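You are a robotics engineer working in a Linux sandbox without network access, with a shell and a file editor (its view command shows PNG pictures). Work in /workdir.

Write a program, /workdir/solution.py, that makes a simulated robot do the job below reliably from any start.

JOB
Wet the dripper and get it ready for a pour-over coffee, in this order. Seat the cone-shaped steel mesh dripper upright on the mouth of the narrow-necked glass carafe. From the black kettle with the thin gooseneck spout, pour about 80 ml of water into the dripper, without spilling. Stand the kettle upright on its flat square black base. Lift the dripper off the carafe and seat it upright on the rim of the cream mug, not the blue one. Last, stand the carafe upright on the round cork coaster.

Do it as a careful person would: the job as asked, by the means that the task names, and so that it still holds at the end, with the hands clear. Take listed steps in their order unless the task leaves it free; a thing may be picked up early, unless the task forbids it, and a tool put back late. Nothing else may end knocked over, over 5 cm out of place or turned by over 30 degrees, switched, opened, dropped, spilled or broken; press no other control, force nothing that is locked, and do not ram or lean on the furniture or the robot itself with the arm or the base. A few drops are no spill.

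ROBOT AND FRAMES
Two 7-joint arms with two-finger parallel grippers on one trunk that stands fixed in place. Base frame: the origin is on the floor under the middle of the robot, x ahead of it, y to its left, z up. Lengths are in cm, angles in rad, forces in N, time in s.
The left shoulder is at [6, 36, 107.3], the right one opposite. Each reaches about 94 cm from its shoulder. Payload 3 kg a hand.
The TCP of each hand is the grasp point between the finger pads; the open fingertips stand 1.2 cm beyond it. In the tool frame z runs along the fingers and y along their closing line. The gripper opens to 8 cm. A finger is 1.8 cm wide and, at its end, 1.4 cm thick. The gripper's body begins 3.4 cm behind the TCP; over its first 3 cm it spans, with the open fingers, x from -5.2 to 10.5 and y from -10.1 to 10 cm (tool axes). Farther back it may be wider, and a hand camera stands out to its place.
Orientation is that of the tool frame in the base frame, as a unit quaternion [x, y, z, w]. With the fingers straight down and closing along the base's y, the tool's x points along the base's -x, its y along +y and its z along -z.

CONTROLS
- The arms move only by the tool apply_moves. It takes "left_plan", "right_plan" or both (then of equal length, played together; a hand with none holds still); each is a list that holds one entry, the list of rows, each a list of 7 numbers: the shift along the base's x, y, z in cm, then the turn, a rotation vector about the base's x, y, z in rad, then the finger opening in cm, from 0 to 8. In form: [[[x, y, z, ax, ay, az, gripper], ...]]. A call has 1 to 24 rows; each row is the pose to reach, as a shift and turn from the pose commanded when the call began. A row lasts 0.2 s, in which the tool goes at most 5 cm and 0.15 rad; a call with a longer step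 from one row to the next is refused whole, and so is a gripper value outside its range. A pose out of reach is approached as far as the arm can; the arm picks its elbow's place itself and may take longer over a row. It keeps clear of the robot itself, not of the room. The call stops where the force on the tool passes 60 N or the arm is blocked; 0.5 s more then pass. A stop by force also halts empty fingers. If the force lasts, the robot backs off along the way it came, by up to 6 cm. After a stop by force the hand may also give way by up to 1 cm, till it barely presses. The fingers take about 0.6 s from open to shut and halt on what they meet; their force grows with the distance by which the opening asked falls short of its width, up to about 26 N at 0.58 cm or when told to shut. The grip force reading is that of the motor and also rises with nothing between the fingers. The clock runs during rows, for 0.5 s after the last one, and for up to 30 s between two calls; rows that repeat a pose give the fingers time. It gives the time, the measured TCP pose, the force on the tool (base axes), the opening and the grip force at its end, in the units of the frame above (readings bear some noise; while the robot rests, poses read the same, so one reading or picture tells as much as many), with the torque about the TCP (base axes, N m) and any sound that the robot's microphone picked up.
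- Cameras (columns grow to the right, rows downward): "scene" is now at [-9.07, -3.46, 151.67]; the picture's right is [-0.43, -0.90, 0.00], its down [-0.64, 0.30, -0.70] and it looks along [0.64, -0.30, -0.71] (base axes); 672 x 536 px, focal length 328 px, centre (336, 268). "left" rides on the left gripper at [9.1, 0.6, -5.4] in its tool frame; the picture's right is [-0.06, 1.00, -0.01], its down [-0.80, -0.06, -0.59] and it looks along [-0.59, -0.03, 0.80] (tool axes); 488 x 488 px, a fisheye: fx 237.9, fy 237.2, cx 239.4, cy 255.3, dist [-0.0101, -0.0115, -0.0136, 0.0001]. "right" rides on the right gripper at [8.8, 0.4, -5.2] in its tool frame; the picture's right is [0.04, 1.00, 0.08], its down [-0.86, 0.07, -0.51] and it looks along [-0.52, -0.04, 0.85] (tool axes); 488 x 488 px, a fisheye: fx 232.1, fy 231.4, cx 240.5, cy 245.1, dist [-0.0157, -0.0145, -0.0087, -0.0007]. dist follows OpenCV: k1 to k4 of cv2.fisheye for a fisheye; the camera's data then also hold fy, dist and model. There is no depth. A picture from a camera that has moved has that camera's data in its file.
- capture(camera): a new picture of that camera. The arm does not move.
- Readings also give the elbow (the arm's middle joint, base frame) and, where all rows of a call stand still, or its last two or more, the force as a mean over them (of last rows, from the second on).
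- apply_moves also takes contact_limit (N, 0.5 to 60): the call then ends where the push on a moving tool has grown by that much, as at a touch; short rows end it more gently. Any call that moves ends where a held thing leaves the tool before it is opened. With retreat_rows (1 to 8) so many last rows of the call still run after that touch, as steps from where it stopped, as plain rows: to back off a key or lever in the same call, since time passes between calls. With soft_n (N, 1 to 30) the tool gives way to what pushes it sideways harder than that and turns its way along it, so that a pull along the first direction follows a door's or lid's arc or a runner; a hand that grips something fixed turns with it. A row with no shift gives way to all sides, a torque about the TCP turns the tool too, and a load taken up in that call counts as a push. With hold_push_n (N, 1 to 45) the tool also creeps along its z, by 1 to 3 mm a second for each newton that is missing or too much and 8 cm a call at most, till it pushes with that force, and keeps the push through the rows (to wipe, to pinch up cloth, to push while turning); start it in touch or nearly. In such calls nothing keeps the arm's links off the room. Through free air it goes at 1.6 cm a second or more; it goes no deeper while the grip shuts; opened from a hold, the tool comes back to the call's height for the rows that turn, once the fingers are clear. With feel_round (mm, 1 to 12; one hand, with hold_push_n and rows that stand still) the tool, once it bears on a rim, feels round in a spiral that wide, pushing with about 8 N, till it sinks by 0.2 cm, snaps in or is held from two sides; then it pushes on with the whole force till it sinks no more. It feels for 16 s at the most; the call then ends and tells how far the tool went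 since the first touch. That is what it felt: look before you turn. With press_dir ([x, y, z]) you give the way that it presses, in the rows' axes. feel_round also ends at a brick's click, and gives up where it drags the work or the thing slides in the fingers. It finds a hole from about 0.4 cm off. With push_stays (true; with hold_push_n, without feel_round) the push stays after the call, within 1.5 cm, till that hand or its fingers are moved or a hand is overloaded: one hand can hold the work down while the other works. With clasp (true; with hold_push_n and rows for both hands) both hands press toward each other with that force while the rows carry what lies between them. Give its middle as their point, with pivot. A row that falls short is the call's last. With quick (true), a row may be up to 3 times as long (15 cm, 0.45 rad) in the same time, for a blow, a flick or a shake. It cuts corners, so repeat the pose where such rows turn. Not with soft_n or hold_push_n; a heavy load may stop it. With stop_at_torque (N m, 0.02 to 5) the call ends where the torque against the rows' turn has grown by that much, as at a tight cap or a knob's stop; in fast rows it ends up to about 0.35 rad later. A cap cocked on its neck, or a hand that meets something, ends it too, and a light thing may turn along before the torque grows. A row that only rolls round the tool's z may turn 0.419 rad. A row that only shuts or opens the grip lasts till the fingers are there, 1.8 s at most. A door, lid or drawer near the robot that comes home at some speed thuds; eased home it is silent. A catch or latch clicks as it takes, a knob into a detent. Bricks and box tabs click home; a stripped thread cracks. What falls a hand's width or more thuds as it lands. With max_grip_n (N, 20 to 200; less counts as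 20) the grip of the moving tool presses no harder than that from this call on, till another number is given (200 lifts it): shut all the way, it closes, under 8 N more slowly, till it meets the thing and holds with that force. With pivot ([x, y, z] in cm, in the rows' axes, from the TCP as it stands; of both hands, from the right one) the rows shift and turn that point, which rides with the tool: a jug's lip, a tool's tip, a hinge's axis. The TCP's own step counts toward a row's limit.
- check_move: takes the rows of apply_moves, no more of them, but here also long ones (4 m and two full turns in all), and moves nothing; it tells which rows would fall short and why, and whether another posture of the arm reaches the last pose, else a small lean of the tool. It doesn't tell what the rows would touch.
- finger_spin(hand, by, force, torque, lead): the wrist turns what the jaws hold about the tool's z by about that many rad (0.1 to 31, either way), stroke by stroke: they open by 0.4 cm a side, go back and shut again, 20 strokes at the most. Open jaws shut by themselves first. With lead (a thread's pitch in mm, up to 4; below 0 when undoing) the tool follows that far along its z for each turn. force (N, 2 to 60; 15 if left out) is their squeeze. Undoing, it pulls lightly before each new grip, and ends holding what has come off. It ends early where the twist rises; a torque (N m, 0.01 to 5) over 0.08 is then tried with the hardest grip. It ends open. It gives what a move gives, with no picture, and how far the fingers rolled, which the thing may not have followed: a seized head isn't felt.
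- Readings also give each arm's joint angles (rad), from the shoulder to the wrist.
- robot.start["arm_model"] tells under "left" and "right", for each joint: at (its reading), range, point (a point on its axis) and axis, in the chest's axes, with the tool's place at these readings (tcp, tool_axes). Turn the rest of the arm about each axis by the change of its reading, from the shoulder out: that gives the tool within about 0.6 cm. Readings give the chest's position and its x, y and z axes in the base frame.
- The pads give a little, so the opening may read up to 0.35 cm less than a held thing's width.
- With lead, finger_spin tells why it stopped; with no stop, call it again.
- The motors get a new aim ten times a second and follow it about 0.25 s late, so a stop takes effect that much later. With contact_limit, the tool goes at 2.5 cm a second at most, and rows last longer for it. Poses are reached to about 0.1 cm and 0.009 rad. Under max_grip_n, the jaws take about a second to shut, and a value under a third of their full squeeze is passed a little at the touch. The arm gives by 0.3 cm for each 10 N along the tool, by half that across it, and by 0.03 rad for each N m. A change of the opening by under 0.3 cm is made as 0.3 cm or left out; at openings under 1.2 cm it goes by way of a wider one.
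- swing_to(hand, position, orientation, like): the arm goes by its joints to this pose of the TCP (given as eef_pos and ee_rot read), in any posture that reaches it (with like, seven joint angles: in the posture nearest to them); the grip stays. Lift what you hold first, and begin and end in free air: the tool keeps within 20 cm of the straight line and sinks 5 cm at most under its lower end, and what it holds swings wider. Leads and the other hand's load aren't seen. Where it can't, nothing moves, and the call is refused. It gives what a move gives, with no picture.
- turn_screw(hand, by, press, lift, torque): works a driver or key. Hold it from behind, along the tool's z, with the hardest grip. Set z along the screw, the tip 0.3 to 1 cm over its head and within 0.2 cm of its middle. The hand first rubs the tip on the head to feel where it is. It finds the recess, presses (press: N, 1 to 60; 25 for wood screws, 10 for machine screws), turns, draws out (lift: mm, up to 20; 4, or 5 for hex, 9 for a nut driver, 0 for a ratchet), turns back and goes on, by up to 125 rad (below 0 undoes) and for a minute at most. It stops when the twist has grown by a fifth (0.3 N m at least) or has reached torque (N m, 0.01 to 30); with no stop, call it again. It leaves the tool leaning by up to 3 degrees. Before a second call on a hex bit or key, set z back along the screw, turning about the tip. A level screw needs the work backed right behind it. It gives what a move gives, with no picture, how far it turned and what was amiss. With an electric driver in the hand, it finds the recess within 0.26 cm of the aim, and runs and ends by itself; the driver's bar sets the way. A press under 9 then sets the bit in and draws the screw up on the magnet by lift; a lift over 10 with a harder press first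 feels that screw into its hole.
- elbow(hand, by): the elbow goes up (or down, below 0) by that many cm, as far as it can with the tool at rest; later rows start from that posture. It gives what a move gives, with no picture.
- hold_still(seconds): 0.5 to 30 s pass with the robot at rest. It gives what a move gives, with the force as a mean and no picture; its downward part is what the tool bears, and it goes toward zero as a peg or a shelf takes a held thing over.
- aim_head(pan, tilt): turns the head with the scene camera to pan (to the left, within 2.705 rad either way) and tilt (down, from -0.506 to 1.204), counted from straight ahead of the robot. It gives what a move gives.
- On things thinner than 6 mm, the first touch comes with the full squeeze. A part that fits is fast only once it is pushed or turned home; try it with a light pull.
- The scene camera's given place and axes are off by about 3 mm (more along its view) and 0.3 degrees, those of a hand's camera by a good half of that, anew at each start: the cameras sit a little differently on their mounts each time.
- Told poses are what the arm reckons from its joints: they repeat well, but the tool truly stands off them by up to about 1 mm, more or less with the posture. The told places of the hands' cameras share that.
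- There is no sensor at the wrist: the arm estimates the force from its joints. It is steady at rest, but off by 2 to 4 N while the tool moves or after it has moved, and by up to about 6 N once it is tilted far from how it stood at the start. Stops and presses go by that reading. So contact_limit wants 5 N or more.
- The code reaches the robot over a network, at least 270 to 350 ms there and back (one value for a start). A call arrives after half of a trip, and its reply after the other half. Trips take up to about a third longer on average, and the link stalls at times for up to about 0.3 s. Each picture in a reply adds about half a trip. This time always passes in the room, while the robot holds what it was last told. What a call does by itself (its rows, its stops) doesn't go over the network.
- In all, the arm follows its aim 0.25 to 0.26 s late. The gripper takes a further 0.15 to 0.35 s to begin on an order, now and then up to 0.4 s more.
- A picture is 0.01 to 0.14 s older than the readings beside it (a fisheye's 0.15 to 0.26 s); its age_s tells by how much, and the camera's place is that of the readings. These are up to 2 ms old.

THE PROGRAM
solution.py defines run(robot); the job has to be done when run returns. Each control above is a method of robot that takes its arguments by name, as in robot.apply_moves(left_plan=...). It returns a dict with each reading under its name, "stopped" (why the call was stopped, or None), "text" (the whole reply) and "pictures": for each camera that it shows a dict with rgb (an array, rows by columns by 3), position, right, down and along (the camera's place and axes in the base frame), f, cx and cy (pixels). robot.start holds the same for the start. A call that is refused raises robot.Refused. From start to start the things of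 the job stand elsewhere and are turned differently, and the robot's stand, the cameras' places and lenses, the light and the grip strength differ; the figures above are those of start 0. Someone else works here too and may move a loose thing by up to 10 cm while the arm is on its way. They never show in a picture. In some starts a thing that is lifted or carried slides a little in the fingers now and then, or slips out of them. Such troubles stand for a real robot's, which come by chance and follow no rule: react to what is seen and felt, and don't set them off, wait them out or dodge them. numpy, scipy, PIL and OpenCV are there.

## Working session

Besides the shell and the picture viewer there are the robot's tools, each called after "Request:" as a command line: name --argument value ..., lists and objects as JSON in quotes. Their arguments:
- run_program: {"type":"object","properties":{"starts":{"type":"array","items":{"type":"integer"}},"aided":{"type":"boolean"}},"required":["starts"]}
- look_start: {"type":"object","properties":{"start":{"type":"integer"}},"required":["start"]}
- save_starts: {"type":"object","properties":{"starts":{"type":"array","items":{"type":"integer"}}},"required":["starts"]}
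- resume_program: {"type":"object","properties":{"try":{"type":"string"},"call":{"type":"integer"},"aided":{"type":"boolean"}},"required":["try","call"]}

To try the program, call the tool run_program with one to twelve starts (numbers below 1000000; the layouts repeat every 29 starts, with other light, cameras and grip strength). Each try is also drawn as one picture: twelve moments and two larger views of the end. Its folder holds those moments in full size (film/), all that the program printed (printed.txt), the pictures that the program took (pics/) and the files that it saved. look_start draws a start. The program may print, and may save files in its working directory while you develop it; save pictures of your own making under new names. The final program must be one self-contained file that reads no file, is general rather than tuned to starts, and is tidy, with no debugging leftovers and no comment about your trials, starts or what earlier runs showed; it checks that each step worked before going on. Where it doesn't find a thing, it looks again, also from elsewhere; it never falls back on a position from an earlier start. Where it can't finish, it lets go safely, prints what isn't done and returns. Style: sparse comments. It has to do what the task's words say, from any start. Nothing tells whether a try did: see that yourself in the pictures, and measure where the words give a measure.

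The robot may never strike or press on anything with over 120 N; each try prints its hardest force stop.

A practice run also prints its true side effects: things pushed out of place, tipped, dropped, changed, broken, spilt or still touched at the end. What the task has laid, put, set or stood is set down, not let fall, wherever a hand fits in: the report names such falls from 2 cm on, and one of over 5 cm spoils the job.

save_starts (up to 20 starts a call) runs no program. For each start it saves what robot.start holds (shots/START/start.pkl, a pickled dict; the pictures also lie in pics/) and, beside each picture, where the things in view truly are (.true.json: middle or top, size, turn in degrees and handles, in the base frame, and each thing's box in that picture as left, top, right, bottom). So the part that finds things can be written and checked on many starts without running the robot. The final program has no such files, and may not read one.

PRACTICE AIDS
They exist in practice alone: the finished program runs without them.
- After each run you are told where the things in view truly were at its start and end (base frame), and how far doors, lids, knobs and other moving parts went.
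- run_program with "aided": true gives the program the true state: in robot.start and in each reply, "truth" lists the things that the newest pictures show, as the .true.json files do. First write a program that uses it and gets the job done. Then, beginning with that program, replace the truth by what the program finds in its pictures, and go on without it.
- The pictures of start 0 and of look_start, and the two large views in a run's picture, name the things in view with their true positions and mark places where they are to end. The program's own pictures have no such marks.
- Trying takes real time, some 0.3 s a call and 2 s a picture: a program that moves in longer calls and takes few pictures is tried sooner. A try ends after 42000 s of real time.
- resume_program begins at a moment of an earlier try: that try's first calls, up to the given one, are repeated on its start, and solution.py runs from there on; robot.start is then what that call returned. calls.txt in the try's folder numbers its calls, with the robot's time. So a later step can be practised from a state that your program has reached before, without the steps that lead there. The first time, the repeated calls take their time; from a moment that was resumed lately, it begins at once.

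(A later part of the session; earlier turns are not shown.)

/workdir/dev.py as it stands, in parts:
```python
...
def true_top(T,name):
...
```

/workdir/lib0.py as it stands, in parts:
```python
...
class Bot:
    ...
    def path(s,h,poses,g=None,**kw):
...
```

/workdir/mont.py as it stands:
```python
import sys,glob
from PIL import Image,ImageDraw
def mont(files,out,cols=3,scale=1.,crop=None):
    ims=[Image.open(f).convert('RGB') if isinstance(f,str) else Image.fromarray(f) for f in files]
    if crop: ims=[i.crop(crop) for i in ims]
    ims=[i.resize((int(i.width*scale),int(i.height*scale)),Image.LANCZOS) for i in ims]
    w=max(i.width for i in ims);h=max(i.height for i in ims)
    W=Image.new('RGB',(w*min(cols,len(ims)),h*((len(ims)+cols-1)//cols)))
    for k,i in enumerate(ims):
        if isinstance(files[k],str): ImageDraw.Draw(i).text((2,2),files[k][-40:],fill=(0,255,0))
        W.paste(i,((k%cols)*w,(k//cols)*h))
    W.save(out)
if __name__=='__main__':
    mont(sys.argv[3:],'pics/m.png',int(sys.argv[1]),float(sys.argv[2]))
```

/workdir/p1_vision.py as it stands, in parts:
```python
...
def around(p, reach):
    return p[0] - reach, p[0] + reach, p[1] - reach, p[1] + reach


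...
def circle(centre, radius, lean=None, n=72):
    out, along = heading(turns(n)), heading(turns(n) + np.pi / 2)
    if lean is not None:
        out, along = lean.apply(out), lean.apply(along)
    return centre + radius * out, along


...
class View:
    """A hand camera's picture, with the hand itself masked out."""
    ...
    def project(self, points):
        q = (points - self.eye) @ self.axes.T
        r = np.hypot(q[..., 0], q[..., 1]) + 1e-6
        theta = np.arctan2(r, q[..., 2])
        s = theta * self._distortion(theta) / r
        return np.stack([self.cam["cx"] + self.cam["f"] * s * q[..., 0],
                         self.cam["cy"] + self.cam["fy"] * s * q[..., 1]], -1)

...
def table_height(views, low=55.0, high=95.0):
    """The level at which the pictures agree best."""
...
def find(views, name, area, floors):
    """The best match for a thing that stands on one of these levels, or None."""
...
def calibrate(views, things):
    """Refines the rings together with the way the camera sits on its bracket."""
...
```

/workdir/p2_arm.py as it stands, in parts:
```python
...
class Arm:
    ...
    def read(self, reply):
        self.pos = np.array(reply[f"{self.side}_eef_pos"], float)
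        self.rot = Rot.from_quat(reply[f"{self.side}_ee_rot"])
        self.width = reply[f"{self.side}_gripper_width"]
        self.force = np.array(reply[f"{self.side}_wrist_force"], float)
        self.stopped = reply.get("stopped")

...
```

Request:
run_program --starts '[1,2,4,8,15,23]' --aided true

```text
start 1: the program ran to its end; ended at 68 s after 38 calls; force stops 0; side effects: none; picture: runs/010_start1/film.png
truly, at the start (base frame, cm): mesh coffee dripper middle [48.8, 8.6, 78.0], turned 88.0 degrees; carafe mouth top [59.8, -27.5, 91.2], turned -95.0 degrees; gooseneck kettle middle [67.9, -53.0, 81.5], turned -138.0 degrees; kettle base top [90.3, -52.9, 76.9], turned -85.0 degrees; cream mug rim top [56.4, -14.6, 83.8], turned -16.0 degrees; glass carafe middle [59.8, -27.5, 82.9], turned -95.0 degrees; coaster top [46.3, -17.9, 75.0], turned -102.0 degrees; press lever middle [73.8, -1.0, 98.7], turned to -0.0 degrees (shut 0.0, open 110.0); press piston middle [77.0, 5.4, 91.3], slid to -0.0 (shut -0.1, open 8.5); brew cylinder middle [76.8, 5.0, 90.0], turned -117.0 degrees; mug middle [56.5, -16.5, 79.1], turned -86.0 degrees; kettle lid middle [66.9, -53.9, 89.7], turned -138.0 degrees; filter basket middle [76.1, 7.5, 85.9], turned 115.0 degrees; coffee leveller middle [51.2, -50.1, 76.6], turned -85.0 degrees; coffee tamper middle [53.6, -45.0, 76.9], turned -85.0 degrees; coaster middle [46.3, -17.9, 74.7], turned -102.0 degrees
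truly, at the end (base frame, cm): mesh coffee dripper middle [48.8, 8.6, 78.0], turned 88.0 degrees; carafe mouth top [59.8, -27.5, 91.2], turned -95.0 degrees; gooseneck kettle middle [67.9, -53.0, 81.5], turned -138.0 degrees; kettle base top [90.3, -52.9, 76.9], turned -85.0 degrees; cream mug rim top [56.4, -14.6, 83.8], turned -16.0 degrees; glass carafe middle [59.8, -27.5, 82.9], turned -95.0 degrees; coaster top [46.3, -17.9, 75.0], turned -102.0 degrees; press lever middle [73.8, -1.0, 98.7], turned to -0.0 degrees (shut 0.0, open 110.0); mug middle [56.5, -16.5, 79.1], turned -86.0 degrees; coaster middle [46.3, -17.9, 74.7], turned -102.0 degrees; long spoon middle [53.7, -33.3, 74.9], turned -20.0 degrees; cream pot lid middle [70.6, -35.6, 78.2], turned -128.0 degrees; steel dosing cup middle [77.6, -19.9, 78.6], turned -114.0 degrees; press piston middle [77.0, 5.4, 91.3], slid to -0.0 (shut -0.1, open 8.5); brew cylinder middle [76.8, 5.0, 90.0], turned -117.0 degrees; cream pot middle [70.6, -35.6, 76.4], turned -128.0 degrees
truly, parts that move: press lever turns from 0 (shut) to 110 (open) degrees: -0 at the start, -0 to -0 on the way, -0 at the end; press piston slides from -1 (shut) to 85 (open) mm: -0 at the start, -0 to -0 on the way, -0 at the end; temperature dial turns from 0 (shut) to 240 (open) degrees: 180 at the start, 180 to 180 on the way, 180 at the end; grinder knob turns from 0 (shut) to 60 (open) degrees: 0 at the start, 0 to 0 on the way, 0 at the end; mill crank turns from 0 (shut) to 360 (open) degrees: -0 at the start, -0 to -0 on the way, -0 at the end
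 dripper', 'centre': [48.8, 8.6, 78.0], 'size': [14.0, 10.6, 7.0], 'yaw': 88.0, 'tilt': 0, 'foot_top_z': [74.4, 81.5], 'handles': [[49.0, 15.1, 78.9]]}, {'name': 'carafe mouth', 'top': [59.8, -27.5, 91.2], 'size': [0.8, 0.8], 'yaw': -95.0}, {'name': 'gooseneck kettle', 'centre': [67.9, -53.0, 81.5], 'size': [29.4, 14.7, 14.1], 'yaw': -138.0, 'tilt': 0, 'foot_top_z': [74.4, 88.5], 'handles': [[58.3, -61.8, 82.8]]}, {'name': 'kettle base', 'top': [90.3, -52.9, 76.9], 'size': [2.0, 2.0], 'yaw': -85.0}, {'name': 'cream mug rim', 'top': [56.4, -14.6, 83.8], 'size': [1.2, 1.2], 'yaw': -16.0}, {'name': 'glass carafe', 'centre': [59.8, -27.5, 82.9], 'size': [8.1, 7.9, 16.8], 'yaw': -95.0, 'tilt': 0, 'foot_top_z': [74.4, 91.3]}, {'name': 'coaster', 'top': [46.3, -17.9, 75.0], 'size': [7.9, 7.9], 'yaw': -102.0}, {'name': 'press lever', 'centre': [73.8, -1.0, 98.7], 'handles': [[69.7, -9.1, 97.2]], 'moves': 'turns', 'axis': [-0.89, 0.46, 0.0], 'pivot': [79.3, 9.8, 99.6], 'now': -0.0, 'shut_open': [0.0, 110.0]}, {'name': 'mug', 'centre': [56.5, -16.5, 79.1], 'size': [11.5, 7.7, 9.4], 'yaw': -86.0, 'tilt': 0, 'foot_top_z': [74.4, 83.8], 'handles': [[56.9, -21.5, 79.8]]}, {'name': 'coaster', 'centre': [46.3, -17.9, 74.7], 'size': [9.8, 9.8, 0.6], 'yaw': -102.0, 'tilt': 0, 'foot_top_z': [74.4, 75.0]}, {'name': 'long spoon', 'centre': [53.7, -33.3, 74.9], 'size': [21.5, 2.6, 1.2], 'yaw': -20.0, 'tilt': 1, 'foot_top_z': [74.2, 75.6]}, {'name': 'cream pot lid', 'centre': [70.6, -35.6, 78.2], 'size': [7.1, 7.1, 0.9], 'yaw': -128.0, 'tilt': 0, 'foot_top_z': [77.7, 78.7]}, {'name': 'steel dosing cup', 'centre': [77.6, -19.9, 78.6], 'size': [4.9, 4.8, 8.4], 'yaw': -114.0, 'tilt': 0, 'foot_top_z': [74.4, 82.8]}, {'name': 'press piston', 'centre': [77.0, 5.4, 91.3], 'moves': 'slides', 'axis': [0.0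, 0.0, 1.0], 'now': -0.0, 'shut_open': [-0.1, 8.5]}, {'name': 'brew cylinder', 'centre': [76.8, 5.0, 90.0], 'size': [7.3, 6.2, 6.3], 'yaw': -117.0, 'tilt': 0, 'foot_top_z': [86.9, 93.2]}, {'name': 'cream pot', 'centre': [70.6, -35.6, 76.4], 'size': [6.3, 6.3, 3.9], 'yaw': -128.0, 'tilt': 0, 'foot_top_z': [74.4, 78.3]}], 'pictures': {}}
False [ 76.03  49.93 122.  ] t: 65.8
left_eef_pos: [76.03, 49.93, 122.0]
left_ee_rot: [0.0, 1.0, 0.0, 0.0]
left_wrist_force: [-2.3, -2.3, -1.6]
left_torque: [0.28, -0.29, 0.01]
left_gripper_width: 7.99
left_grip_force: 0.1
left_joint angles: [-0.03, 0.85, -0.592, 0.443, 0.461, 1.906, -0.286]
left_elbow: [34.09, 41.39, 122.99]
l
True [ 65.99  49.98 122.05]

start 2: the program ran to its end; ended at 66 s after 38 calls; force stops 0; side effects: none; picture: runs/010_start2/film.png
truly, at the start (base frame, cm): mesh coffee dripper middle [36.4, 18.1, 76.2], turned -117.0 degrees; carafe mouth top [51.7, -27.1, 89.3], turned -91.0 degrees; gooseneck kettle middle [60.9, -52.0, 79.7], turned -140.0 degrees; kettle base top [83.0, -51.6, 75.2], turned -85.0 degrees; cream mug rim top [51.8, -12.9, 82.0], turned -8.0 degrees; glass carafe middle [51.7, -27.1, 81.1], turned -91.0 degrees; coaster top [38.1, -7.9, 73.3], turned -25.0 degrees; press lever middle [65.6, -3.1, 96.7], turned to -0.0 degrees (shut 0.0, open 110.0); kettle lid middle [59.9, -52.9, 87.8], turned -140.0 degrees; press piston middle [68.4, 3.5, 89.4], slid to -0.0 (shut -0.1, open 8.4); brew cylinder middle [68.3, 3.1, 88.1], turned -113.0 degrees; filter basket middle [67.4, 5.5, 84.1], turned 119.0 degrees; lever espresso press middle [66.7, -0.7, 86.1], turned -113.0 degrees; coffee leveller middle [44.4, -49.0, 74.9], turned -85.0 degrees; coffee tamper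 middle [46.8, -43.9, 75.0], turned -85.0 degrees; mug middle [52.2, -14.7, 77.4], turned -78.0 degrees
truly, at the end (base frame, cm): mesh coffee dripper middle [36.4, 18.1, 76.2], turned -117.0 degrees; carafe mouth top [51.7, -27.1, 89.3], turned -91.0 degrees; gooseneck kettle middle [60.9, -52.0, 79.7], turned -140.0 degrees; kettle base top [83.0, -51.6, 75.2], turned -85.0 degrees; cream mug rim top [51.8, -12.9, 82.0], turned -8.0 degrees; glass carafe middle [51.7, -27.1, 81.1], turned -91.0 degrees; coaster top [38.1, -7.9, 73.3], turned -25.0 degrees; press lever middle [65.6, -3.1, 96.7], turned to -0.0 degrees (shut 0.0, open 110.0); mug middle [52.2, -14.7, 77.4], turned -78.0 degrees; press piston middle [68.4, 3.5, 89.4], slid to -0.0 (shut -0.1, open 8.4); brew cylinder middle [68.3, 3.1, 88.1], turned -113.0 degrees; coaster middle [38.1, -7.9, 73.0], turned -25.0 degrees; cream pot lid middle [62.8, -27.6, 76.5], turned -121.0 degrees; filter basket middle [67.4, 5.5, 84.1], turned 119.0 degrees; cream pot middle [62.8, -27.6, 74.7], turned -121.0 degrees; lever espresso press middle [66.7, -0.7, 86.1], turned -113.0 degrees
truly, parts that move: press lever turns from 0 (shut) to 110 (open) degrees: -0 at the start, -0 to -0 on the way, -0 at the end; press piston slides from -1 (shut) to 84 (open) mm: -0 at the start, -0 to -0 on the way, -0 at the end; grinder knob turns from 0 (shut) to 60 (open) degrees: 0 at the start, 0 to 0 on the way, 0 at the end; temperature dial turns from 0 (shut) to 240 (open) degrees: 180 at the start, 180 to 180 on the way, 180 at the end; zip slider slides from 0 (shut) to 226 (open) mm: 0 at the start, 0 to 0 on the way, 0 at the end
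2], 'size': [13.8, 10.5, 7.0], 'yaw': -117.0, 'tilt': 0, 'foot_top_z': [72.7, 79.7], 'handles': [[33.6, 12.3, 77.1]]}, {'name': 'carafe mouth', 'top': [51.7, -27.1, 89.3], 'size': [0.8, 0.8], 'yaw': -91.0}, {'name': 'gooseneck kettle', 'centre': [60.9, -52.0, 79.7], 'size': [29.1, 14.5, 13.9], 'yaw': -140.0, 'tilt': 0, 'foot_top_z': [72.7, 86.7], 'handles': [[51.1, -60.3, 81.0]]}, {'name': 'kettle base', 'top': [83.0, -51.6, 75.2], 'size': [1.9, 1.9], 'yaw': -85.0}, {'name': 'cream mug rim', 'top': [51.8, -12.9, 82.0], 'size': [1.2, 1.2], 'yaw': -8.0}, {'name': 'glass carafe', 'centre': [51.7, -27.1, 81.1], 'size': [8.0, 7.8, 16.6], 'yaw': -91.0, 'tilt': 0, 'foot_top_z': [72.7, 89.4]}, {'name': 'coaster', 'top': [38.1, -7.9, 73.3], 'size': [7.8, 7.8], 'yaw': -25.0}, {'name': 'press lever', 'centre': [65.6, -3.1, 96.7], 'handles': [[62.1, -11.3, 95.2]], 'moves': 'turns', 'axis': [-0.92, 0.4, 0.0], 'pivot': [70.4, 8.0, 97.6], 'now': -0.0, 'shut_open': [0.0, 110.0]}, {'name': 'mug', 'centre': [52.2, -14.7, 77.4], 'size': [11.4, 7.6, 9.3], 'yaw': -78.0, 'tilt': 0, 'foot_top_z': [72.7, 82.0], 'handles': [[53.3, -19.6, 78.0]]}, {'name': 'press piston', 'centre': [68.4, 3.5, 89.4], 'moves': 'slides', 'axis': [0.0, 0.0, 1.0], 'now': -0.0, 'shut_open': [-0.1, 8.4]}, {'name': 'brew cylinder', 'centre': [68.3, 3.1, 88.1], 'size': [7.2, 6.2, 6.2], 'yaw': -113.0, 'tilt': 0, 'foot_top_z': [85.0, 91.3]}, {'name': 'coaster', 'centre': [38.1, -7.9, 73.0], 'size': [9.7, 9.7, 0.6], 'yaw': -25.0, 'tilt': 0, 'foot_top_z': [72.7, 73.3]}, {'name': 'cream pot lid', 'centre': [62.8, -27.6, 76.5], 'size': [7.1, 7.1, 0.9], 'yaw': -121.0, 'tilt': 0, 'foot_top_z': [76.0, 76.9]}, {'name': 'filter basket', 'centre': [67.4, 5.5, 84.1], 'size': [11.6, 7.0, 4.3], 'yaw': 119.0, 'tilt': 0, 'foot_top_z': [81.9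, 86.2], 'handles': [[65.6, 8.6, 85.5]]}, {'name': 'cream pot', 'centre': [62.8, -27.6, 74.7], 'size': [6.2, 6.2, 3.8], 'yaw': -121.0, 'tilt': 0, 'foot_top_z': [72.7, 76.6]}, {'name': 'lever espresso press', 'centre': [66.7, -0.7, 86.1], 'size': [29.8, 15.3, 26.7], 'yaw': -113.0, 'tilt': 0, 'foot_top_z': [72.7, 99.4]}], 'pictures': {}}
False [ 76.03  49.98 121.98] t: 63.9
left_eef_pos: [76.03, 49.98, 121.98]
left_ee_rot: [0.0, 1.0, 0.0, 0.001]
left_wrist_force: [0.0, 0.7, -0.2]
left_torque: [0.05, -0.12, -0.2]
left_gripper_width: 7.99
left_grip_force: 0.1
left_joint angles: [-0.026, 0.846, -0.599, 0.449, 0.463, 1.904, -0.288]
left_elbow: [34.1, 41.41, 123.09]
True [ 66.08  49.93 121.94]

start 4: the program ran to its end; ended at 65 s after 38 calls; force stops 0; side effects: none; picture: runs/010_start4/film.png
truly, at the start (base frame, cm): mesh coffee dripper middle [39.5, -3.5, 77.8], turned 27.0 degrees; carafe mouth top [45.3, -42.4, 91.3], turned -97.0 degrees; gooseneck kettle middle [47.6, -70.8, 81.4], turned -149.0 degrees; kettle base top [70.4, -75.1, 76.8], turned -97.0 degrees; cream mug rim top [45.0, -31.2, 83.7], turned -44.0 degrees; glass carafe middle [45.3, -42.4, 82.8], turned -97.0 degrees; coaster top [32.9, -30.6, 74.8], turned -91.0 degrees; press lever middle [62.8, -22.7, 98.9], turned to -0.0 degrees (shut 0.0, open 110.0); press piston middle [67.0, -16.7, 91.4], slid to -0.0 (shut -0.1, open 8.6); brew cylinder middle [66.7, -17.1, 90.0], turned -124.0 degrees; kettle lid middle [46.4, -71.6, 89.7], turned -149.0 degrees; filter basket middle [66.3, -14.5, 85.9], turned 107.0 degrees; lever espresso press middle [64.4, -20.6, 87.9], turned -125.0 degrees; coffee tamper middle [35.6, -60.7, 76.9], turned -97.0 degrees; mug middle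 [44.3, -32.9, 79.0], turned -114.0 degrees; long spoon middle [35.1, -52.7, 74.9], turned -57.0 degrees
truly, at the end (base frame, cm): mesh coffee dripper middle [39.5, -3.5, 77.8], turned 27.0 degrees; carafe mouth top [45.3, -42.4, 91.3], turned -97.0 degrees; gooseneck kettle middle [47.6, -70.8, 81.4], turned -149.0 degrees; kettle base top [70.4, -75.1, 76.8], turned -97.0 degrees; cream mug rim top [45.0, -31.2, 83.7], turned -44.0 degrees; glass carafe middle [45.3, -42.4, 82.8], turned -97.0 degrees; coaster top [32.9, -30.6, 74.8], turned -91.0 degrees; press lever middle [62.8, -22.7, 98.9], turned to -0.0 degrees (shut 0.0, open 110.0); mug middle [44.3, -32.9, 79.0], turned -114.0 degrees; coaster middle [32.9, -30.6, 74.5], turned -91.0 degrees; press piston middle [67.0, -16.7, 91.4], slid to -0.0 (shut -0.1, open 8.6); brew cylinder middle [66.7, -17.1, 90.0], turned -124.0 degrees; cream pot lid middle [54.2, -52.8, 78.1], turned -126.0 degrees; filter basket middle [66.3, -14.5, 85.9], turned 107.0 degrees; cream pot middle [54.2, -52.8, 76.2], turned -126.0 degrees; long spoon middle [35.1, -52.7, 74.9], turned -57.0 degrees
truly, parts that move: press lever turns from 0 (shut) to 110 (open) degrees: -0 at the start, -0 to -0 on the way, -0 at the end; press piston slides from -1 (shut) to 86 (open) mm: -0 at the start, -0 to -0 on the way, -0 at the end; mill crank turns from 0 (shut) to 360 (open) degrees: -0 at the start, -0 to -0 on the way, -0 at the end; zip slider slides from 0 (shut) to 232 (open) mm: 0 at the start, 0 to 0 on the way, 0 at the end; case lid turns from 0 (shut) to 105 (open) degrees: -0 at the start, -0 to -0 on the way, -0 at the end; kettle switch turns from 0 (shut) to 14 (open) degrees: 0 at the start, 0 to 0 on the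 way, 0 at the end; temperature dial turns from 0 (shut) to 240 (open) degrees: 180 at the start, 180 to 180 on the way, 180 at the end
'size': [14.2, 10.7, 7.1], 'yaw': 27.0, 'tilt': 0, 'foot_top_z': [74.2, 81.4], 'handles': [[45.4, -0.5, 78.7]]}, {'name': 'carafe mouth', 'top': [45.3, -42.4, 91.3], 'size': [0.8, 0.8], 'yaw': -97.0}, {'name': 'gooseneck kettle', 'centre': [47.6, -70.8, 81.4], 'size': [29.8, 14.9, 14.3], 'yaw': -149.0, 'tilt': 0, 'foot_top_z': [74.2, 88.6], 'handles': [[36.3, -77.7, 82.7]]}, {'name': 'kettle base', 'top': [70.4, -75.1, 76.8], 'size': [2.0, 2.0], 'yaw': -97.0}, {'name': 'cream mug rim', 'top': [45.0, -31.2, 83.7], 'size': [1.2, 1.2], 'yaw': -44.0}, {'name': 'glass carafe', 'centre': [45.3, -42.4, 82.8], 'size': [8.2, 8.0, 17.1], 'yaw': -97.0, 'tilt': 0, 'foot_top_z': [74.2, 91.3]}, {'name': 'coaster', 'top': [32.9, -30.6, 74.8], 'size': [8.0, 8.0], 'yaw': -91.0}, {'name': 'press lever', 'centre': [62.8, -22.7, 98.9], 'handles': [[57.6, -30.3, 97.3]], 'moves': 'turns', 'axis': [-0.82, 0.57, 0.0], 'pivot': [69.8, -12.6, 99.7], 'now': -0.0, 'shut_open': [0.0, 110.0]}, {'name': 'mug', 'centre': [44.3, -32.9, 79.0], 'size': [11.7, 7.8, 9.5], 'yaw': -114.0, 'tilt': 0, 'foot_top_z': [74.2, 83.8], 'handles': [[42.2, -37.5, 79.7]]}, {'name': 'coaster', 'centre': [32.9, -30.6, 74.5], 'size': [10.0, 10.0, 0.6], 'yaw': -91.0, 'tilt': 0, 'foot_top_z': [74.2, 74.8]}, {'name': 'press piston', 'centre': [67.0, -16.7, 91.4], 'moves': 'slides', 'axis': [0.0, 0.0, 1.0], 'now': -0.0, 'shut_open': [-0.1, 8.6]}, {'name': 'brew cylinder', 'centre': [66.7, -17.1, 90.0], 'size': [7.4, 6.3, 6.4], 'yaw': -124.0, 'tilt': 0, 'foot_top_z': [86.8, 93.2]}, {'name': 'cream pot lid', 'centre': [54.2, -52.8, 78.1], 'size': [7.2, 7.2, 1.0], 'yaw': -126.0, 'tilt': 0, 'foot_top_z':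 [77.6, 78.5]}, {'name': 'filter basket', 'centre': [66.3, -14.5, 85.9], 'size': [11.9, 7.2, 4.4], 'yaw': 107.0, 'tilt': 0, 'foot_top_z': [83.6, 88.1], 'handles': [[65.2, -11.0, 87.3]]}, {'name': 'cream pot', 'centre': [54.2, -52.8, 76.2], 'size': [6.4, 6.4, 3.9], 'yaw': -126.0, 'tilt': 0, 'foot_top_z': [74.2, 78.2]}, {'name': 'long spoon', 'centre': [35.1, -52.7, 74.9], 'size': [24.9, 3.0, 1.3], 'yaw': -57.0, 'tilt': 0, 'foot_top_z': [74.3, 75.6]}], 'pictures': {}}
False [ 76.04  49.84 121.97] t: 62.8
left_eef_pos: [76.04, 49.84, 121.97]
left_ee_rot: [0.0, 1.0, 0.0, 0.001]
left_wrist_force: [-0.3, -1.0, -0.5]
left_torque: [0.23, 0.05, -0.01]
left_gripper_width: 8.01
left_grip_force: 0.1
left_joint angles: [0.016, 0.888, -0.813, 0.426, 0.648, 1.932, -0.312]
left_elbow: [34.19, 41.6, 122.88
True [ 65.97  49.87 121.91]

start 8: the program ran to its end; ended at 65 s after 38 calls; force stops 0; side effects: none; picture: runs/010_start8/film.png
truly, at the start (base frame, cm): mesh coffee dripper middle [41.3, 7.8, 76.5], turned -10.0 degrees; carafe mouth top [47.2, -38.2, 89.7], turned -112.0 degrees; gooseneck kettle middle [53.9, -63.6, 80.0], turned -145.0 degrees; kettle base top [74.9, -67.5, 75.4], turned -93.0 degrees; cream mug rim top [40.8, -9.9, 82.3], turned -65.0 degrees; glass carafe middle [47.2, -38.2, 81.4], turned -112.0 degrees; coaster top [36.0, -28.6, 73.6], turned -75.0 degrees; press lever middle [63.9, -16.5, 97.2], turned to -0.0 degrees (shut 0.0, open 110.0); press piston middle [67.5, -10.4, 89.8], slid to -0.0 (shut -0.1, open 8.5); brew cylinder middle [67.3, -10.7, 88.5], turned -120.0 degrees; filter basket middle [66.8, -8.2, 84.4], turned 111.0 degrees; kettle lid middle [52.7, -64.4, 88.2], turned -145.0 degrees; lever espresso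 press middle [65.3, -14.3, 86.5], turned -121.0 degrees; cut glass bowl middle [66.6, -10.4, 76.9], turned -93.0 degrees; mug middle [63.3, 10.1, 77.6], turned -133.0 degrees; mill crank middle [83.2, 12.2, 88.3], turned to -0.0 degrees (shut 0.0, open 360.0)
truly, at the end (base frame, cm): mesh coffee dripper middle [41.3, 7.8, 76.5], turned -10.0 degrees; carafe mouth top [47.2, -38.2, 89.7], turned -112.0 degrees; gooseneck kettle middle [53.9, -63.6, 80.0], turned -145.0 degrees; kettle base top [74.9, -67.5, 75.4], turned -93.0 degrees; cream mug rim top [40.8, -9.9, 82.3], turned -65.0 degrees; glass carafe middle [47.2, -38.2, 81.4], turned -112.0 degrees; coaster top [36.0, -28.6, 73.6], turned -75.0 degrees; press lever middle [63.9, -16.5, 97.2], turned to -0.0 degrees (shut 0.0, open 110.0); mug middle [39.5, -11.1, 77.6], turned -135.0 degrees; coaster middle [36.0, -28.6, 73.3], turned -75.0 degrees; press piston middle [67.5, -10.4, 89.8], slid to -0.0 (shut -0.1, open 8.5); brew cylinder middle [67.3, -10.7, 88.5], turned -120.0 degrees; filter basket middle [66.8, -8.2, 84.4], turned 111.0 degrees; cream pot lid middle [54.4, -46.3, 76.7], turned -108.0 degrees; cream pot middle [54.4, -46.3, 74.9], turned -108.0 degrees; steel dosing cup middle [65.3, -38.7, 77.1], turned -80.0 degrees
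truly, parts that move: press lever turns from 0 (shut) to 110 (open) degrees: -0 at the start, -0 to -0 on the way, -0 at the end; press piston slides from -1 (shut) to 85 (open) mm: -0 at the start, -0 to -0 on the way, -0 at the end; mill crank turns from 0 (shut) to 360 (open) degrees: -0 at the start, -0 to -0 on the way, -0 at the end; zip slider slides from 0 (shut) to 228 (open) mm: 0 at the start, 0 to 0 on the way, 0 at the end; case lid turns from 0 (shut) to 105 (open) degrees: -0 at the start, -0 to -0 on the way, -0 at the end; temperature dial turns from 0 (shut) to 240 (open) degrees: 180 at the start, 180 to 180 on the way, 180 at the end; kettle switch turns from 0 (shut) to 14 (open) degrees: 0 at the start, 0 to 0 on the way, 0 at the end
size': [14.0, 10.6, 7.0], 'yaw': -10.0, 'tilt': 0, 'foot_top_z': [73.0, 80.0], 'handles': [[47.7, 6.7, 77.4]]}, {'name': 'carafe mouth', 'top': [47.2, -38.2, 89.7], 'size': [0.8, 0.8], 'yaw': -112.0}, {'name': 'gooseneck kettle', 'centre': [53.9, -63.6, 80.0], 'size': [29.3, 14.7, 14.1], 'yaw': -145.0, 'tilt': 0, 'foot_top_z': [73.0, 87.0], 'handles': [[43.2, -71.0, 81.3]]}, {'name': 'kettle base', 'top': [74.9, -67.5, 75.4], 'size': [2.0, 2.0], 'yaw': -93.0}, {'name': 'cream mug rim', 'top': [40.8, -9.9, 82.3], 'size': [1.2, 1.2], 'yaw': -65.0}, {'name': 'glass carafe', 'centre': [47.2, -38.2, 81.4], 'size': [8.0, 7.8, 16.8], 'yaw': -112.0, 'tilt': 0, 'foot_top_z': [73.0, 89.8]}, {'name': 'coaster', 'top': [36.0, -28.6, 73.6], 'size': [7.9, 7.9], 'yaw': -75.0}, {'name': 'press lever', 'centre': [63.9, -16.5, 97.2], 'handles': [[59.3, -24.3, 95.7]], 'moves': 'turns', 'axis': [-0.86, 0.52, 0.0], 'pivot': [70.1, -6.1, 98.1], 'now': -0.0, 'shut_open': [0.0, 110.0]}, {'name': 'mug', 'centre': [39.5, -11.1, 77.6], 'size':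 [11.5, 7.7, 9.4], 'yaw': -135.0, 'tilt': 0, 'foot_top_z': [73.0, 82.3], 'handles': [[35.9, -14.7, 78.3]]}, {'name': 'coaster', 'centre': [36.0, -28.6, 73.3], 'size': [9.8, 9.8, 0.6], 'yaw': -75.0, 'tilt': 0, 'foot_top_z': [73.0, 73.6]}, {'name': 'press piston', 'centre': [67.5, -10.4, 89.8], 'moves': 'slides', 'axis': [0.0, 0.0, 1.0], 'now': -0.0, 'shut_open': [-0.1, 8.5]}, {'name': 'brew cylinder', 'centre': [67.3, -10.7, 88.5], 'size': [7.3, 6.2, 6.3], 'yaw': -120.0, 'tilt': 0, 'foot_top_z': [85.4, 91.7]}, {'name': 'filter basket', 'centre': [66.8, -8.2, 84.4], 'size': [11.8, 7.1, 4.4], 'yaw': 111.0, 'tilt': 0, 'foot_top_z': [82.2, 86.6], 'handles': [[65.4, -4.8, 85.9]]}, {'name': 'cream pot lid', 'centre': [54.4, -46.3, 76.7], 'size': [7.1, 7.1, 0.9], 'yaw': -108.0, 'tilt': 0, 'foot_top_z': [76.3, 77.2]}, {'name': 'cream pot', 'centre': [54.4, -46.3, 74.9], 'size': [6.3, 6.3, 3.9], 'yaw': -108.0, 'tilt': 0, 'foot_top_z': [73.0, 76.8]}, {'name': 'steel dosing cup', 'centre': [65.3, -38.7, 77.1], 'size': [5.2, 5.1, 8.2], 'yaw': -80.0, 'tilt': 0, 'foot_top_z': [73.0, 81.2]}], 'pictures': {}}
False [ 75.96  49.9  121.94] t: 63.1
left_eef_pos: [75.96, 49.9, 121.94]
left_ee_rot: [-0.003, 1.0, -0.001, -0.001]
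left_wrist_force: [1.0, -0.9, 0.3]
left_torque: [0.28, 0.05, 0.06]
left_gripper_width: 8.0
left_grip_force: 0.1
left_joint angles: [-0.021, 0.817, -0.553, 0.499, 0.415, 1.881, -0.283]
left_elbow: [33.8, 40.9, 123.
True [ 65.94  49.91 121.99]

start 15: the program ran to its end; ended at 62 s after 38 calls; force stops 0; side effects: none; picture: runs/010_start15/film.png
truly, at the start (base frame, cm): mesh coffee dripper middle [44.2, -11.5, 76.8], turned -113.0 degrees; carafe mouth top [44.8, -41.9, 89.9], turned -99.0 degrees; gooseneck kettle middle [49.3, -68.0, 80.3], turned -150.0 degrees; kettle base top [70.8, -72.7, 75.8], turned -97.0 degrees; cream mug rim top [46.1, -28.8, 82.5], turned -39.0 degrees; glass carafe middle [44.8, -41.9, 81.6], turned -99.0 degrees; coaster top [36.3, -32.5, 73.9], turned 172.0 degrees; press lever middle [63.5, -21.8, 97.2], turned to -0.0 degrees (shut 0.0, open 110.0); press piston middle [67.5, -16.0, 89.9], slid to -0.0 (shut -0.1, open 8.3); brew cylinder middle [67.3, -16.3, 88.7], turned -124.0 degrees; filter basket middle [66.9, -13.8, 84.6], turned 107.0 degrees; lever espresso press middle [65.0, -19.7, 86.6], turned -125.0 degrees; mug middle [64.7, 4.4, 77.9], turned -137.0 degrees; cut glass bowl middle [66.6, -15.9, 77.1], turned -97.0 degrees; mill crank middle [87.4, 4.3, 88.5], turned to -0.0 degrees (shut 0.0, open 360.0); kettle lid middle [48.1, -68.7, 88.4], turned -150.0 degrees
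truly, at the end (base frame, cm): mesh coffee dripper middle [44.2, -11.5, 76.8], turned -113.0 degrees; carafe mouth top [44.8, -41.9, 89.9], turned -99.0 degrees; gooseneck kettle middle [49.3, -68.0, 80.3], turned -150.0 degrees; kettle base top [70.8, -72.7, 75.8], turned -97.0 degrees; cream mug rim top [46.1, -28.8, 82.5], turned -39.0 degrees; glass carafe middle [44.8, -41.9, 81.6], turned -99.0 degrees; coaster top [36.3, -32.5, 73.9], turned 172.0 degrees; press lever middle [63.5, -21.8, 97.2], turned to -0.0 degrees (shut 0.0, open 110.0); mug middle [45.5, -30.5, 77.9], turned -109.0 degrees; coaster middle [36.3, -32.5, 73.6], turned 172.0 degrees; press piston middle [67.5, -16.0, 89.9], slid to -0.0 (shut -0.1, open 8.3); cream pot lid middle [58.5, -47.7, 77.0], turned -146.0 degrees; brew cylinder middle [67.3, -16.3, 88.7], turned -124.0 degrees; cream pot middle [58.5, -47.7, 75.2], turned -146.0 degrees; filter basket middle [66.9, -13.8, 84.6], turned 107.0 degrees; long spoon middle [36.6, -50.8, 73.9], turned -57.0 degrees
truly, parts that move: press lever turns from 0 (shut) to 110 (open) degrees: -0 at the start, -0 to -0 on the way, -0 at the end; press piston slides from -1 (shut) to 83 (open) mm: -0 at the start, -0 to -0 on the way, -0 at the end; mill crank turns from 0 (shut) to 360 (open) degrees: -0 at the start, -0 to -0 on the way, -0 at the end; case lid turns from 0 (shut) to 105 (open) degrees: -0 at the start, -0 to -0 on the way, -0 at the end; zip slider slides from 0 (shut) to 225 (open) mm: 0 at the start, 0 to 0 on the way, 0 at the end; kettle switch turns from 0 (shut) to 14 (open) degrees: 0 at the start, 0 to 0 on the way, 0 at the end; temperature dial turns from 0 (shut) to 240 (open) degrees: 180 at the start, 180 to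 180 on the way, 180 at the end
size': [13.8, 10.4, 6.9], 'yaw': -113.0, 'tilt': 0, 'foot_top_z': [73.3, 80.3], 'handles': [[41.7, -17.4, 77.7]]}, {'name': 'carafe mouth', 'top': [44.8, -41.9, 89.9], 'size': [0.8, 0.8], 'yaw': -99.0}, {'name': 'gooseneck kettle', 'centre': [49.3, -68.0, 80.3], 'size': [28.9, 14.5, 13.9], 'yaw': -150.0, 'tilt': 0, 'foot_top_z': [73.3, 87.2], 'handles': [[38.2, -74.5, 81.6]]}, {'name': 'kettle base', 'top': [70.8, -72.7, 75.8], 'size': [1.9, 1.9], 'yaw': -97.0}, {'name': 'cream mug rim', 'top': [46.1, -28.8, 82.5], 'size': [1.2, 1.2], 'yaw': -39.0}, {'name': 'glass carafe', 'centre': [44.8, -41.9, 81.6], 'size': [7.9, 7.7, 16.6], 'yaw': -99.0, 'tilt': 0, 'foot_top_z': [73.3, 89.9]}, {'name': 'coaster', 'top': [36.3, -32.5, 73.9], 'size': [7.8, 7.8], 'yaw': 172.0}, {'name': 'press lever', 'centre': [63.5, -21.8, 97.2], 'handles': [[58.4, -29.1, 95.7]], 'moves': 'turns', 'axis': [-0.82, 0.57, 0.0], 'pivot': [70.3, -12.0, 98.1], 'now': -0.0, 'shut_open': [0.0, 110.0]}, {'name': 'mug', 'centre': [45.5, -30.5, 77.9], 'size': [11.4, 7.6, 9.2], 'yaw': -109.0, 'tilt': 0, 'foot_top_z': [73.3, 82.6], 'handles': [[43.8, -35.2, 78.6]]}, {'name': 'coaster', 'centre': [36.3, -32.5, 73.6], 'size': [9.7, 9.7, 0.6], 'yaw': 172.0, 'tilt': 0, 'foot_top_z': [73.3, 73.9]}, {'name': 'press piston', 'centre': [67.5, -16.0, 89.9], 'moves': 'slides', 'axis': [0.0, 0.0, 1.0], 'now': -0.0, 'shut_open': [-0.1, 8.3]}, {'name': 'cream pot lid', 'centre': [58.5, -47.7, 77.0], 'size': [7.0, 7.0, 0.9], 'yaw': -146.0, 'tilt': 0, 'foot_top_z': [76.6, 77.5]}, {'name': 'brew cylinder', 'centre': [67.3, -16.3, 88.7], 'size': [7.2, 6.2, 6.2], 'yaw': -124.0, 'tilt': 0, 'foot_top_z': [85.6, 91.8]}, {'name': 'cream pot', 'centre': [58.5, -47.7, 75.2], 'size': [6.2, 6.2, 3.8], 'yaw':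 -146.0, 'tilt': 0, 'foot_top_z': [73.3, 77.1]}, {'name': 'filter basket', 'centre': [66.9, -13.8, 84.6], 'size': [11.6, 7.0, 4.3], 'yaw': 107.0, 'tilt': 0, 'foot_top_z': [82.4, 86.8], 'handles': [[65.8, -10.4, 86.0]]}, {'name': 'long spoon', 'centre': [36.6, -50.8, 73.9], 'size': [23.6, 2.8, 1.1], 'yaw': -57.0, 'tilt': 0, 'foot_top_z': [73.3, 74.5]}], 'pictures': {}}
False [ 76.07  49.94 121.94] t: 59.6
left_eef_pos: [76.07, 49.94, 121.94]
left_ee_rot: [0.001, 1.0, 0.0, 0.0]
left_wrist_force: [-0.3, -1.3, 0.7]
left_torque: [0.04, -0.13, -0.14]
left_gripper_width: 8.0
left_grip_force: 0.1
left_joint angles: [-0.075, 0.815, -0.393, 0.473, 0.297, 1.88, -0.26]
left_elbow: [33.89, 41.3, 123.4]
l
True [ 65.99  49.86 122.02]

start 23: the program ran to its end; ended at 67 s after 38 calls; force stops 0; side effects: none; picture: runs/010_start23/film.png
truly, at the start (base frame, cm): mesh coffee dripper middle [42.8, 10.2, 80.8], turned -180.0 degrees; carafe mouth top [40.5, -27.8, 94.5], turned 112.0 degrees; gooseneck kettle middle [60.0, -61.4, 84.5], turned -146.0 degrees; kettle base top [82.1, -61.8, 79.7], turned -88.0 degrees; cream mug rim top [50.9, -19.1, 86.8], turned -5.0 degrees; glass carafe middle [40.5, -27.8, 85.9], turned 112.0 degrees; coaster top [37.2, -12.9, 77.8], turned 142.0 degrees; press lever middle [66.4, -10.2, 102.2], turned to -0.0 degrees (shut 0.0, open 110.0); press piston middle [69.6, -3.5, 94.6], slid to -0.0 (shut -0.1, open 8.8); brew cylinder middle [69.4, -3.9, 93.3], turned -115.0 degrees; filter basket middle [68.6, -1.4, 89.0], turned 116.0 degrees; lever espresso press middle [67.6, -7.8, 91.1], turned -116.0 degrees; cut glass bowl middle [68.6, -3.6, 81.2], turned -88.0 degrees; kettle lid middle [58.8, -62.2, 92.9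], turned -146.0 degrees; mug middle [63.5, 17.2, 82.0], turned -128.0 degrees; coffee tamper middle [44.9, -52.9, 79.6], turned -88.0 degrees
truly, at the end (base frame, cm): mesh coffee dripper middle [42.8, 10.2, 80.8], turned -180.0 degrees; carafe mouth top [40.5, -27.8, 94.5], turned 112.0 degrees; gooseneck kettle middle [60.0, -61.4, 84.5], turned -146.0 degrees; kettle base top [82.1, -61.8, 79.7], turned -88.0 degrees; cream mug rim top [50.9, -19.1, 86.8], turned -5.0 degrees; glass carafe middle [40.5, -27.8, 85.9], turned 112.0 degrees; coaster top [37.2, -12.9, 77.8], turned 142.0 degrees; press lever middle [66.4, -10.2, 102.2], turned to -0.0 degrees (shut 0.0, open 110.0); mug middle [51.4, -20.9, 82.0], turned -75.0 degrees; coaster middle [37.2, -12.9, 77.5], turned 142.0 degrees; press piston middle [69.6, -3.5, 94.6], slid to -0.0 (shut -0.1, open 8.8); brew cylinder middle [69.4, -3.9, 93.3], turned -115.0 degrees; cream pot lid middle [60.3, -33.3, 81.1], turned -84.0 degrees; filter basket middle [68.6, -1.4, 89.0], turned 116.0 degrees; cream pot middle [60.3, -33.3, 79.2], turned -84.0 degrees; lever espresso press middle [67.6, -7.8, 91.1], turned -116.0 degrees
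truly, parts that move: press lever turns from 0 (shut) to 110 (open) degrees: -0 at the start, -0 to -0 on the way, -0 at the end; press piston slides from -1 (shut) to 88 (open) mm: -0 at the start, -0 to -0 on the way, -0 at the end; zip slider slides from 0 (shut) to 236 (open) mm: 0 at the start, 0 to 0 on the way, 0 at the end; temperature dial turns from 0 (shut) to 240 (open) degrees: 180 at the start, 180 to 180 on the way, 180 at the end; grinder knob turns from 0 (shut) to 60 (open) degrees: 0 at the start, 0 to 0 on the way, 0 at the end; kettle switch turns from 0 (shut) to 14 (open) degrees: 0 at the start, 0 to 0 on the way, 0 at the end
: [14.4, 10.9, 7.3], 'yaw': -180.0, 'tilt': 0, 'foot_top_z': [77.2, 84.4], 'handles': [[36.0, 10.2, 81.8]]}, {'name': 'carafe mouth', 'top': [40.5, -27.8, 94.5], 'size': [0.8, 0.8], 'yaw': 112.0}, {'name': 'gooseneck kettle', 'centre': [60.0, -61.4, 84.5], 'size': [30.4, 15.2, 14.6], 'yaw': -146.0, 'tilt': 0, 'foot_top_z': [77.2, 91.7], 'handles': [[48.8, -68.9, 85.8]]}, {'name': 'kettle base', 'top': [82.1, -61.8, 79.7], 'size': [2.0, 2.0], 'yaw': -88.0}, {'name': 'cream mug rim', 'top': [50.9, -19.1, 86.8], 'size': [1.2, 1.2], 'yaw': -5.0}, {'name': 'glass carafe', 'centre': [40.5, -27.8, 85.9], 'size': [8.3, 8.1, 17.4], 'yaw': 112.0, 'tilt': 0, 'foot_top_z': [77.2, 94.6]}, {'name': 'coaster', 'top': [37.2, -12.9, 77.8], 'size': [8.1, 8.1], 'yaw': 142.0}, {'name': 'press lever', 'centre': [66.4, -10.2, 102.2], 'handles': [[62.3, -18.6, 100.7]], 'moves': 'turns', 'axis': [-0.9, 0.44, 0.0], 'pivot': [71.8, 1.1, 103.1], 'now': -0.0, 'shut_open': [0.0, 110.0]}, {'name': 'mug', 'centre': [51.4, -20.9, 82.0], 'size': [11.9, 7.9, 9.7], 'yaw': -75.0, 'tilt': 0, 'foot_top_z': [77.2, 86.9], 'handles': [[52.7, -26.0, 82.7]]}, {'name':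 'coaster', 'centre': [37.2, -12.9, 77.5], 'size': [10.2, 10.2, 0.6], 'yaw': 142.0, 'tilt': 0, 'foot_top_z': [77.2, 77.8]}, {'name': 'press piston', 'centre': [69.6, -3.5, 94.6], 'moves': 'slides', 'axis': [0.0, 0.0, 1.0], 'now': -0.0, 'shut_open': [-0.1, 8.8]}, {'name': 'brew cylinder', 'centre': [69.4, -3.9, 93.3], 'size': [7.5, 6.5, 6.5], 'yaw': -115.0, 'tilt': 0, 'foot_top_z': [90.0, 96.5]}, {'name': 'cream pot lid', 'centre': [60.3, -33.3, 81.1], 'size': [7.4, 7.4, 1.0], 'yaw': -84.0, 'tilt': 0, 'foot_top_z': [80.6, 81.5]}, {'name': 'filter basket', 'centre': [68.6, -1.4, 89.0], 'size': [12.2, 7.3, 4.5], 'yaw': 116.0, 'tilt': 0, 'foot_top_z': [86.7, 91.3], 'handles': [[66.9, 2.0, 90.5]]}, {'name': 'cream pot', 'centre': [60.3, -33.3, 79.2], 'size': [6.5, 6.5, 4.0], 'yaw': -84.0, 'tilt': 0, 'foot_top_z': [77.2, 81.2]}, {'name': 'lever espresso press', 'centre': [67.6, -7.8, 91.1], 'size': [31.2, 16.0, 27.9], 'yaw': -116.0, 'tilt': 0, 'foot_top_z': [77.2, 105.1]}], 'pictures': {}}
False [ 76.04  50.02 121.97] t: 63.8
left_eef_pos: [76.04, 50.02, 121.97]
left_ee_rot: [0.0, 1.0, 0.0, 0.002]
left_wrist_force: [2.7, -0.1, 1.3]
left_torque: [-0.01, 0.24, -0.02]
left_gripper_width: 8.0
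left_grip_force: 0.0
left_joint angles: [-0.082, 0.862, -0.45, 0.389, 0.36, 1.918, -0.26]
left_elbow: [34.41, 41.99, 122.2]
le
True [ 66.12  50.01 121.85]
```

```bash
cd /workdir && cut -c1-900 runs/010_start1/printed.txt | sed "s/'truth'.*//" | head -9
cat > D.py <<'E'
import pickle,glob,time,sys
exec(open('p1_vision.py').read()); exec(open('p2_arm.py').read())
import os
if os.path.exists('p3_job.py'): exec(open('p3_job.py').read())
else: run=None
exec(open('dev.py').read())
from mont import mont
def load(d):
    L=pickle.load(open(d+'/log.pkl','rb'))
    for p in L: p['rgb']=cv2.imdecode(p['rgb'],1)
    return L
def mk(p,mount=np.zeros(6)):
    c=p['cam']; r=p['read']; return View(p,np.array(r[c+'_eef_pos']),Rot.from_quat(r[c+'_ee_rot']),r[c+'_gripper_width'],mount)
def draw(v,curves,k=2,mask=True):
    im=np.asarray(v.cam['rgb'])*((0.5+0.5*v.clear[...,None]) if mask else 1); im=cv2.resize(im.astype(np.uint8),None,fx=k,fy=k,interpolation=cv2.INTER_CUBIC)
    for c in curves:
        for u in v.project(np.asarray(c).reshape(-1,3)): cv2.circle(im,tuple(np.round((u+.5)*k-.5).astype(int).tolist()),1,(0,255,0),-1)
    return im
E
cat > t4.py <<'E'
exec(open('D.py').read())
for d in sorted(glob.glob('runs/010_*')):
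    L=load(d); T=L[-1]['T']; V=[mk(p) for p in L]; z0=table_height(V[:4])-.3
    for sel in (range(15),[1,2,5,6,9,10,11,13]):
        th=[find(V[:8],n,around(true_top(T,n),12),[z0]) for n in('mug','carafe','coaster')]
        e0=np.mean([t.top-true_top(T,t.name) for t in th],0)
        t0=time.time(); m=calibrate([V[i] for i in sel],th)
        print(d[-2:],e0,m[:3],np.degrees(m[3:]),[t.top-true_top(T,t.name) for t in th],'%.1f'%(time.time()-t0))
    W=[mk(p,m) for p in L[:8]]
    print('     ',[find(W,n,around(true_top(T,n),18),[z0]).top-true_top(T,n) for n in('dripper','kettle','base')])
E
python t4.py | sed 's/array//g'
```

```text
[-0.155, -0.145, 0.454, 2.185, 0.072, 1.086, 0.962]
[0.012, -0.552, 0.405, 2.707, 0.035, 0.496, 0.38]
[0.003, -0.248, 0.543, 2.323, -0.387, 0.995, 0.051]
[0.038, -0.131, 0.272, 2.182, 0.042, 1.087, -0.763]
[0.267, -0.518, 0.052, 2.709, 0.073, 0.497, -1.658]
[0.408, -0.127, -0.086, 2.183, -0.01, 1.089, -2.286]
[0.389, -0.344, 0.119, 2.482, -0.463, 0.819, -1.819]
{'stopped': None, 'text': 'right hand would fall short: row 2, 3 (row 2: the arm is stretched; short by 44.2 cm and 0.0 rad; another posture of the arm reaches the last pose)', 'right hand would fall short': 'row 2, 3 (row 2: the arm is stretched; short by 44.2 cm and 0.0 rad; another posture of the arm reaches the last pose)', 
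{'stopped': None, 'text': 'every row is in reach', 'every row is in reach': '', 
t1 [ 0.04 -0.04 -0.02] [-0.12 -0.16 -0.06] [-0.21  0.13  0.14] [([-0.05, -0.06,  0.  ]), ([-0.01, -0.04,  0.05]), ([ 0.07, -0.03,  0.06])] 1.0
t1 [ 0.04 -0.04 -0.02] [-0.15 -0.13 -0.11] [-0.24  0.17  0.05] [([-0.05, -0.05,  0.02]), ([-0.01, -0.04,  0.1 ]), ([ 0.07, -0.03,  0.05])] 0.7
      [([-0.01,  0.1 ,  0.01]), ([ 0.13, -0.06,  0.09]), ([ 0.29, -0.04,  0.1 ])]
15 [-0.03  0.12 -0.2 ] [-0.1  -0.01 -0.29] [-0.25  0.18 -0.3 ] [([-0.08,  0.07,  0.14]), ([-0.  ,  0.06, -0.04]), ([0.06, 0.02, 0.13])] 1.0
15 [-0.03  0.12 -0.2 ] [-0.07 -0.14 -0.24] [-0.39  0.12 -0.33] [([-0.07,  0.04,  0.1 ]), ([-0.  ,  0.05, -0.13]), ([0.09, 0.01, 0.16])] 0.6
      [([-0.  , -0.23, -0.05]), ([-0.05, -0.04, -0.09]), ([ 0.2 , -0.21, -0.2 ])]
t2 [-0.16  0.03  0.16] [0.13 0.02 0.05] [-0.21  0.04 -0.28] [([0.09, 0.09, 0.02]), ([ 0.06, -0.01,  0.08]), ([0.02, 0.05, 0.09])] 1.1
t2 [-0.16  0.03  0.16] [ 0.01 -0.03  0.15] [-0.22  0.17 -0.14] [([0.1 , 0.07, 0.03]), ([ 0.06, -0.02,  0.01]), ([0.05, 0.06, 0.12])] 0.6
      [([ 0.02, -0.05,  0.09]), ([ 0.04, -0.07, -0.01]), ([ 0.2 , -0.06, -0.  ])]
23 [ 0.19  0.06 -0.18] [-0.04 -0.13 -0.27] [-0.06  0.13 -0.28] [([0.01, 0.12, 0.06]), ([-0.03,  0.03,  0.04]), ([-0.04,  0.02,  0.01])] 0.9
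23 [ 0.19  0.06 -0.18] [-0.08 -0.16 -0.27] [-0.1   0.21 -0.23] [([0.  , 0.12, 0.08]), ([-0.03,  0.03,  0.04]), ([-0.05,  0.04,  0.02])] 0.6
      [([-0.24,  0.07,  0.1 ]), ([ 0.05,  0.02, -0.07]), ([0.1 , 0.06, 0.1 ])]
t4 [ 0.16  0.04 -0.27] [-0.01 -0.05 -0.35] [-0.18  0.06 -0.16] [([0.05, 0.06, 0.08]), ([-0.03, -0.01, -0.04]), ([0.09, 0.  , 0.06])] 0.9
t4 [ 0.16  0.04 -0.27] [ 0.   -0.08 -0.34] [-0.2   0.05 -0.18] [([0.04, 0.06, 0.05]), ([-0.03, -0.01, -0.07]), ([0.09, 0.01, 0.05])] 0.5
      [([0.23, 0.11, 0.03]), ([-0.03, -0.1 ,  0.04]), ([ 0.32, -0.33, -0.3 ])]
t8 [-0.17 -0.03 -0.16] [ 0.04  0.11 -0.09] [-0.14  0.16 -0.18] [([-0.05,  0.09,  0.04]), ([-0.02,  0.07,  0.05]), ([ 0.03, -0.  , -0.04])] 1.0
t8 [-0.17 -0.03 -0.16] [ 0.01  0.1  -0.13] [-0.17  0.17 -0.08] [([-0.03,  0.11,  0.04]), ([-0.06,  0.02,  0.04]), ([ 0.01,  0.01, -0.04])] 0.6
      [([ 0.08, -0.04,  0.08]), ([-0.07, -0.01,  0.11]), ([ 0.07, -0.14, -0.  ])]
```

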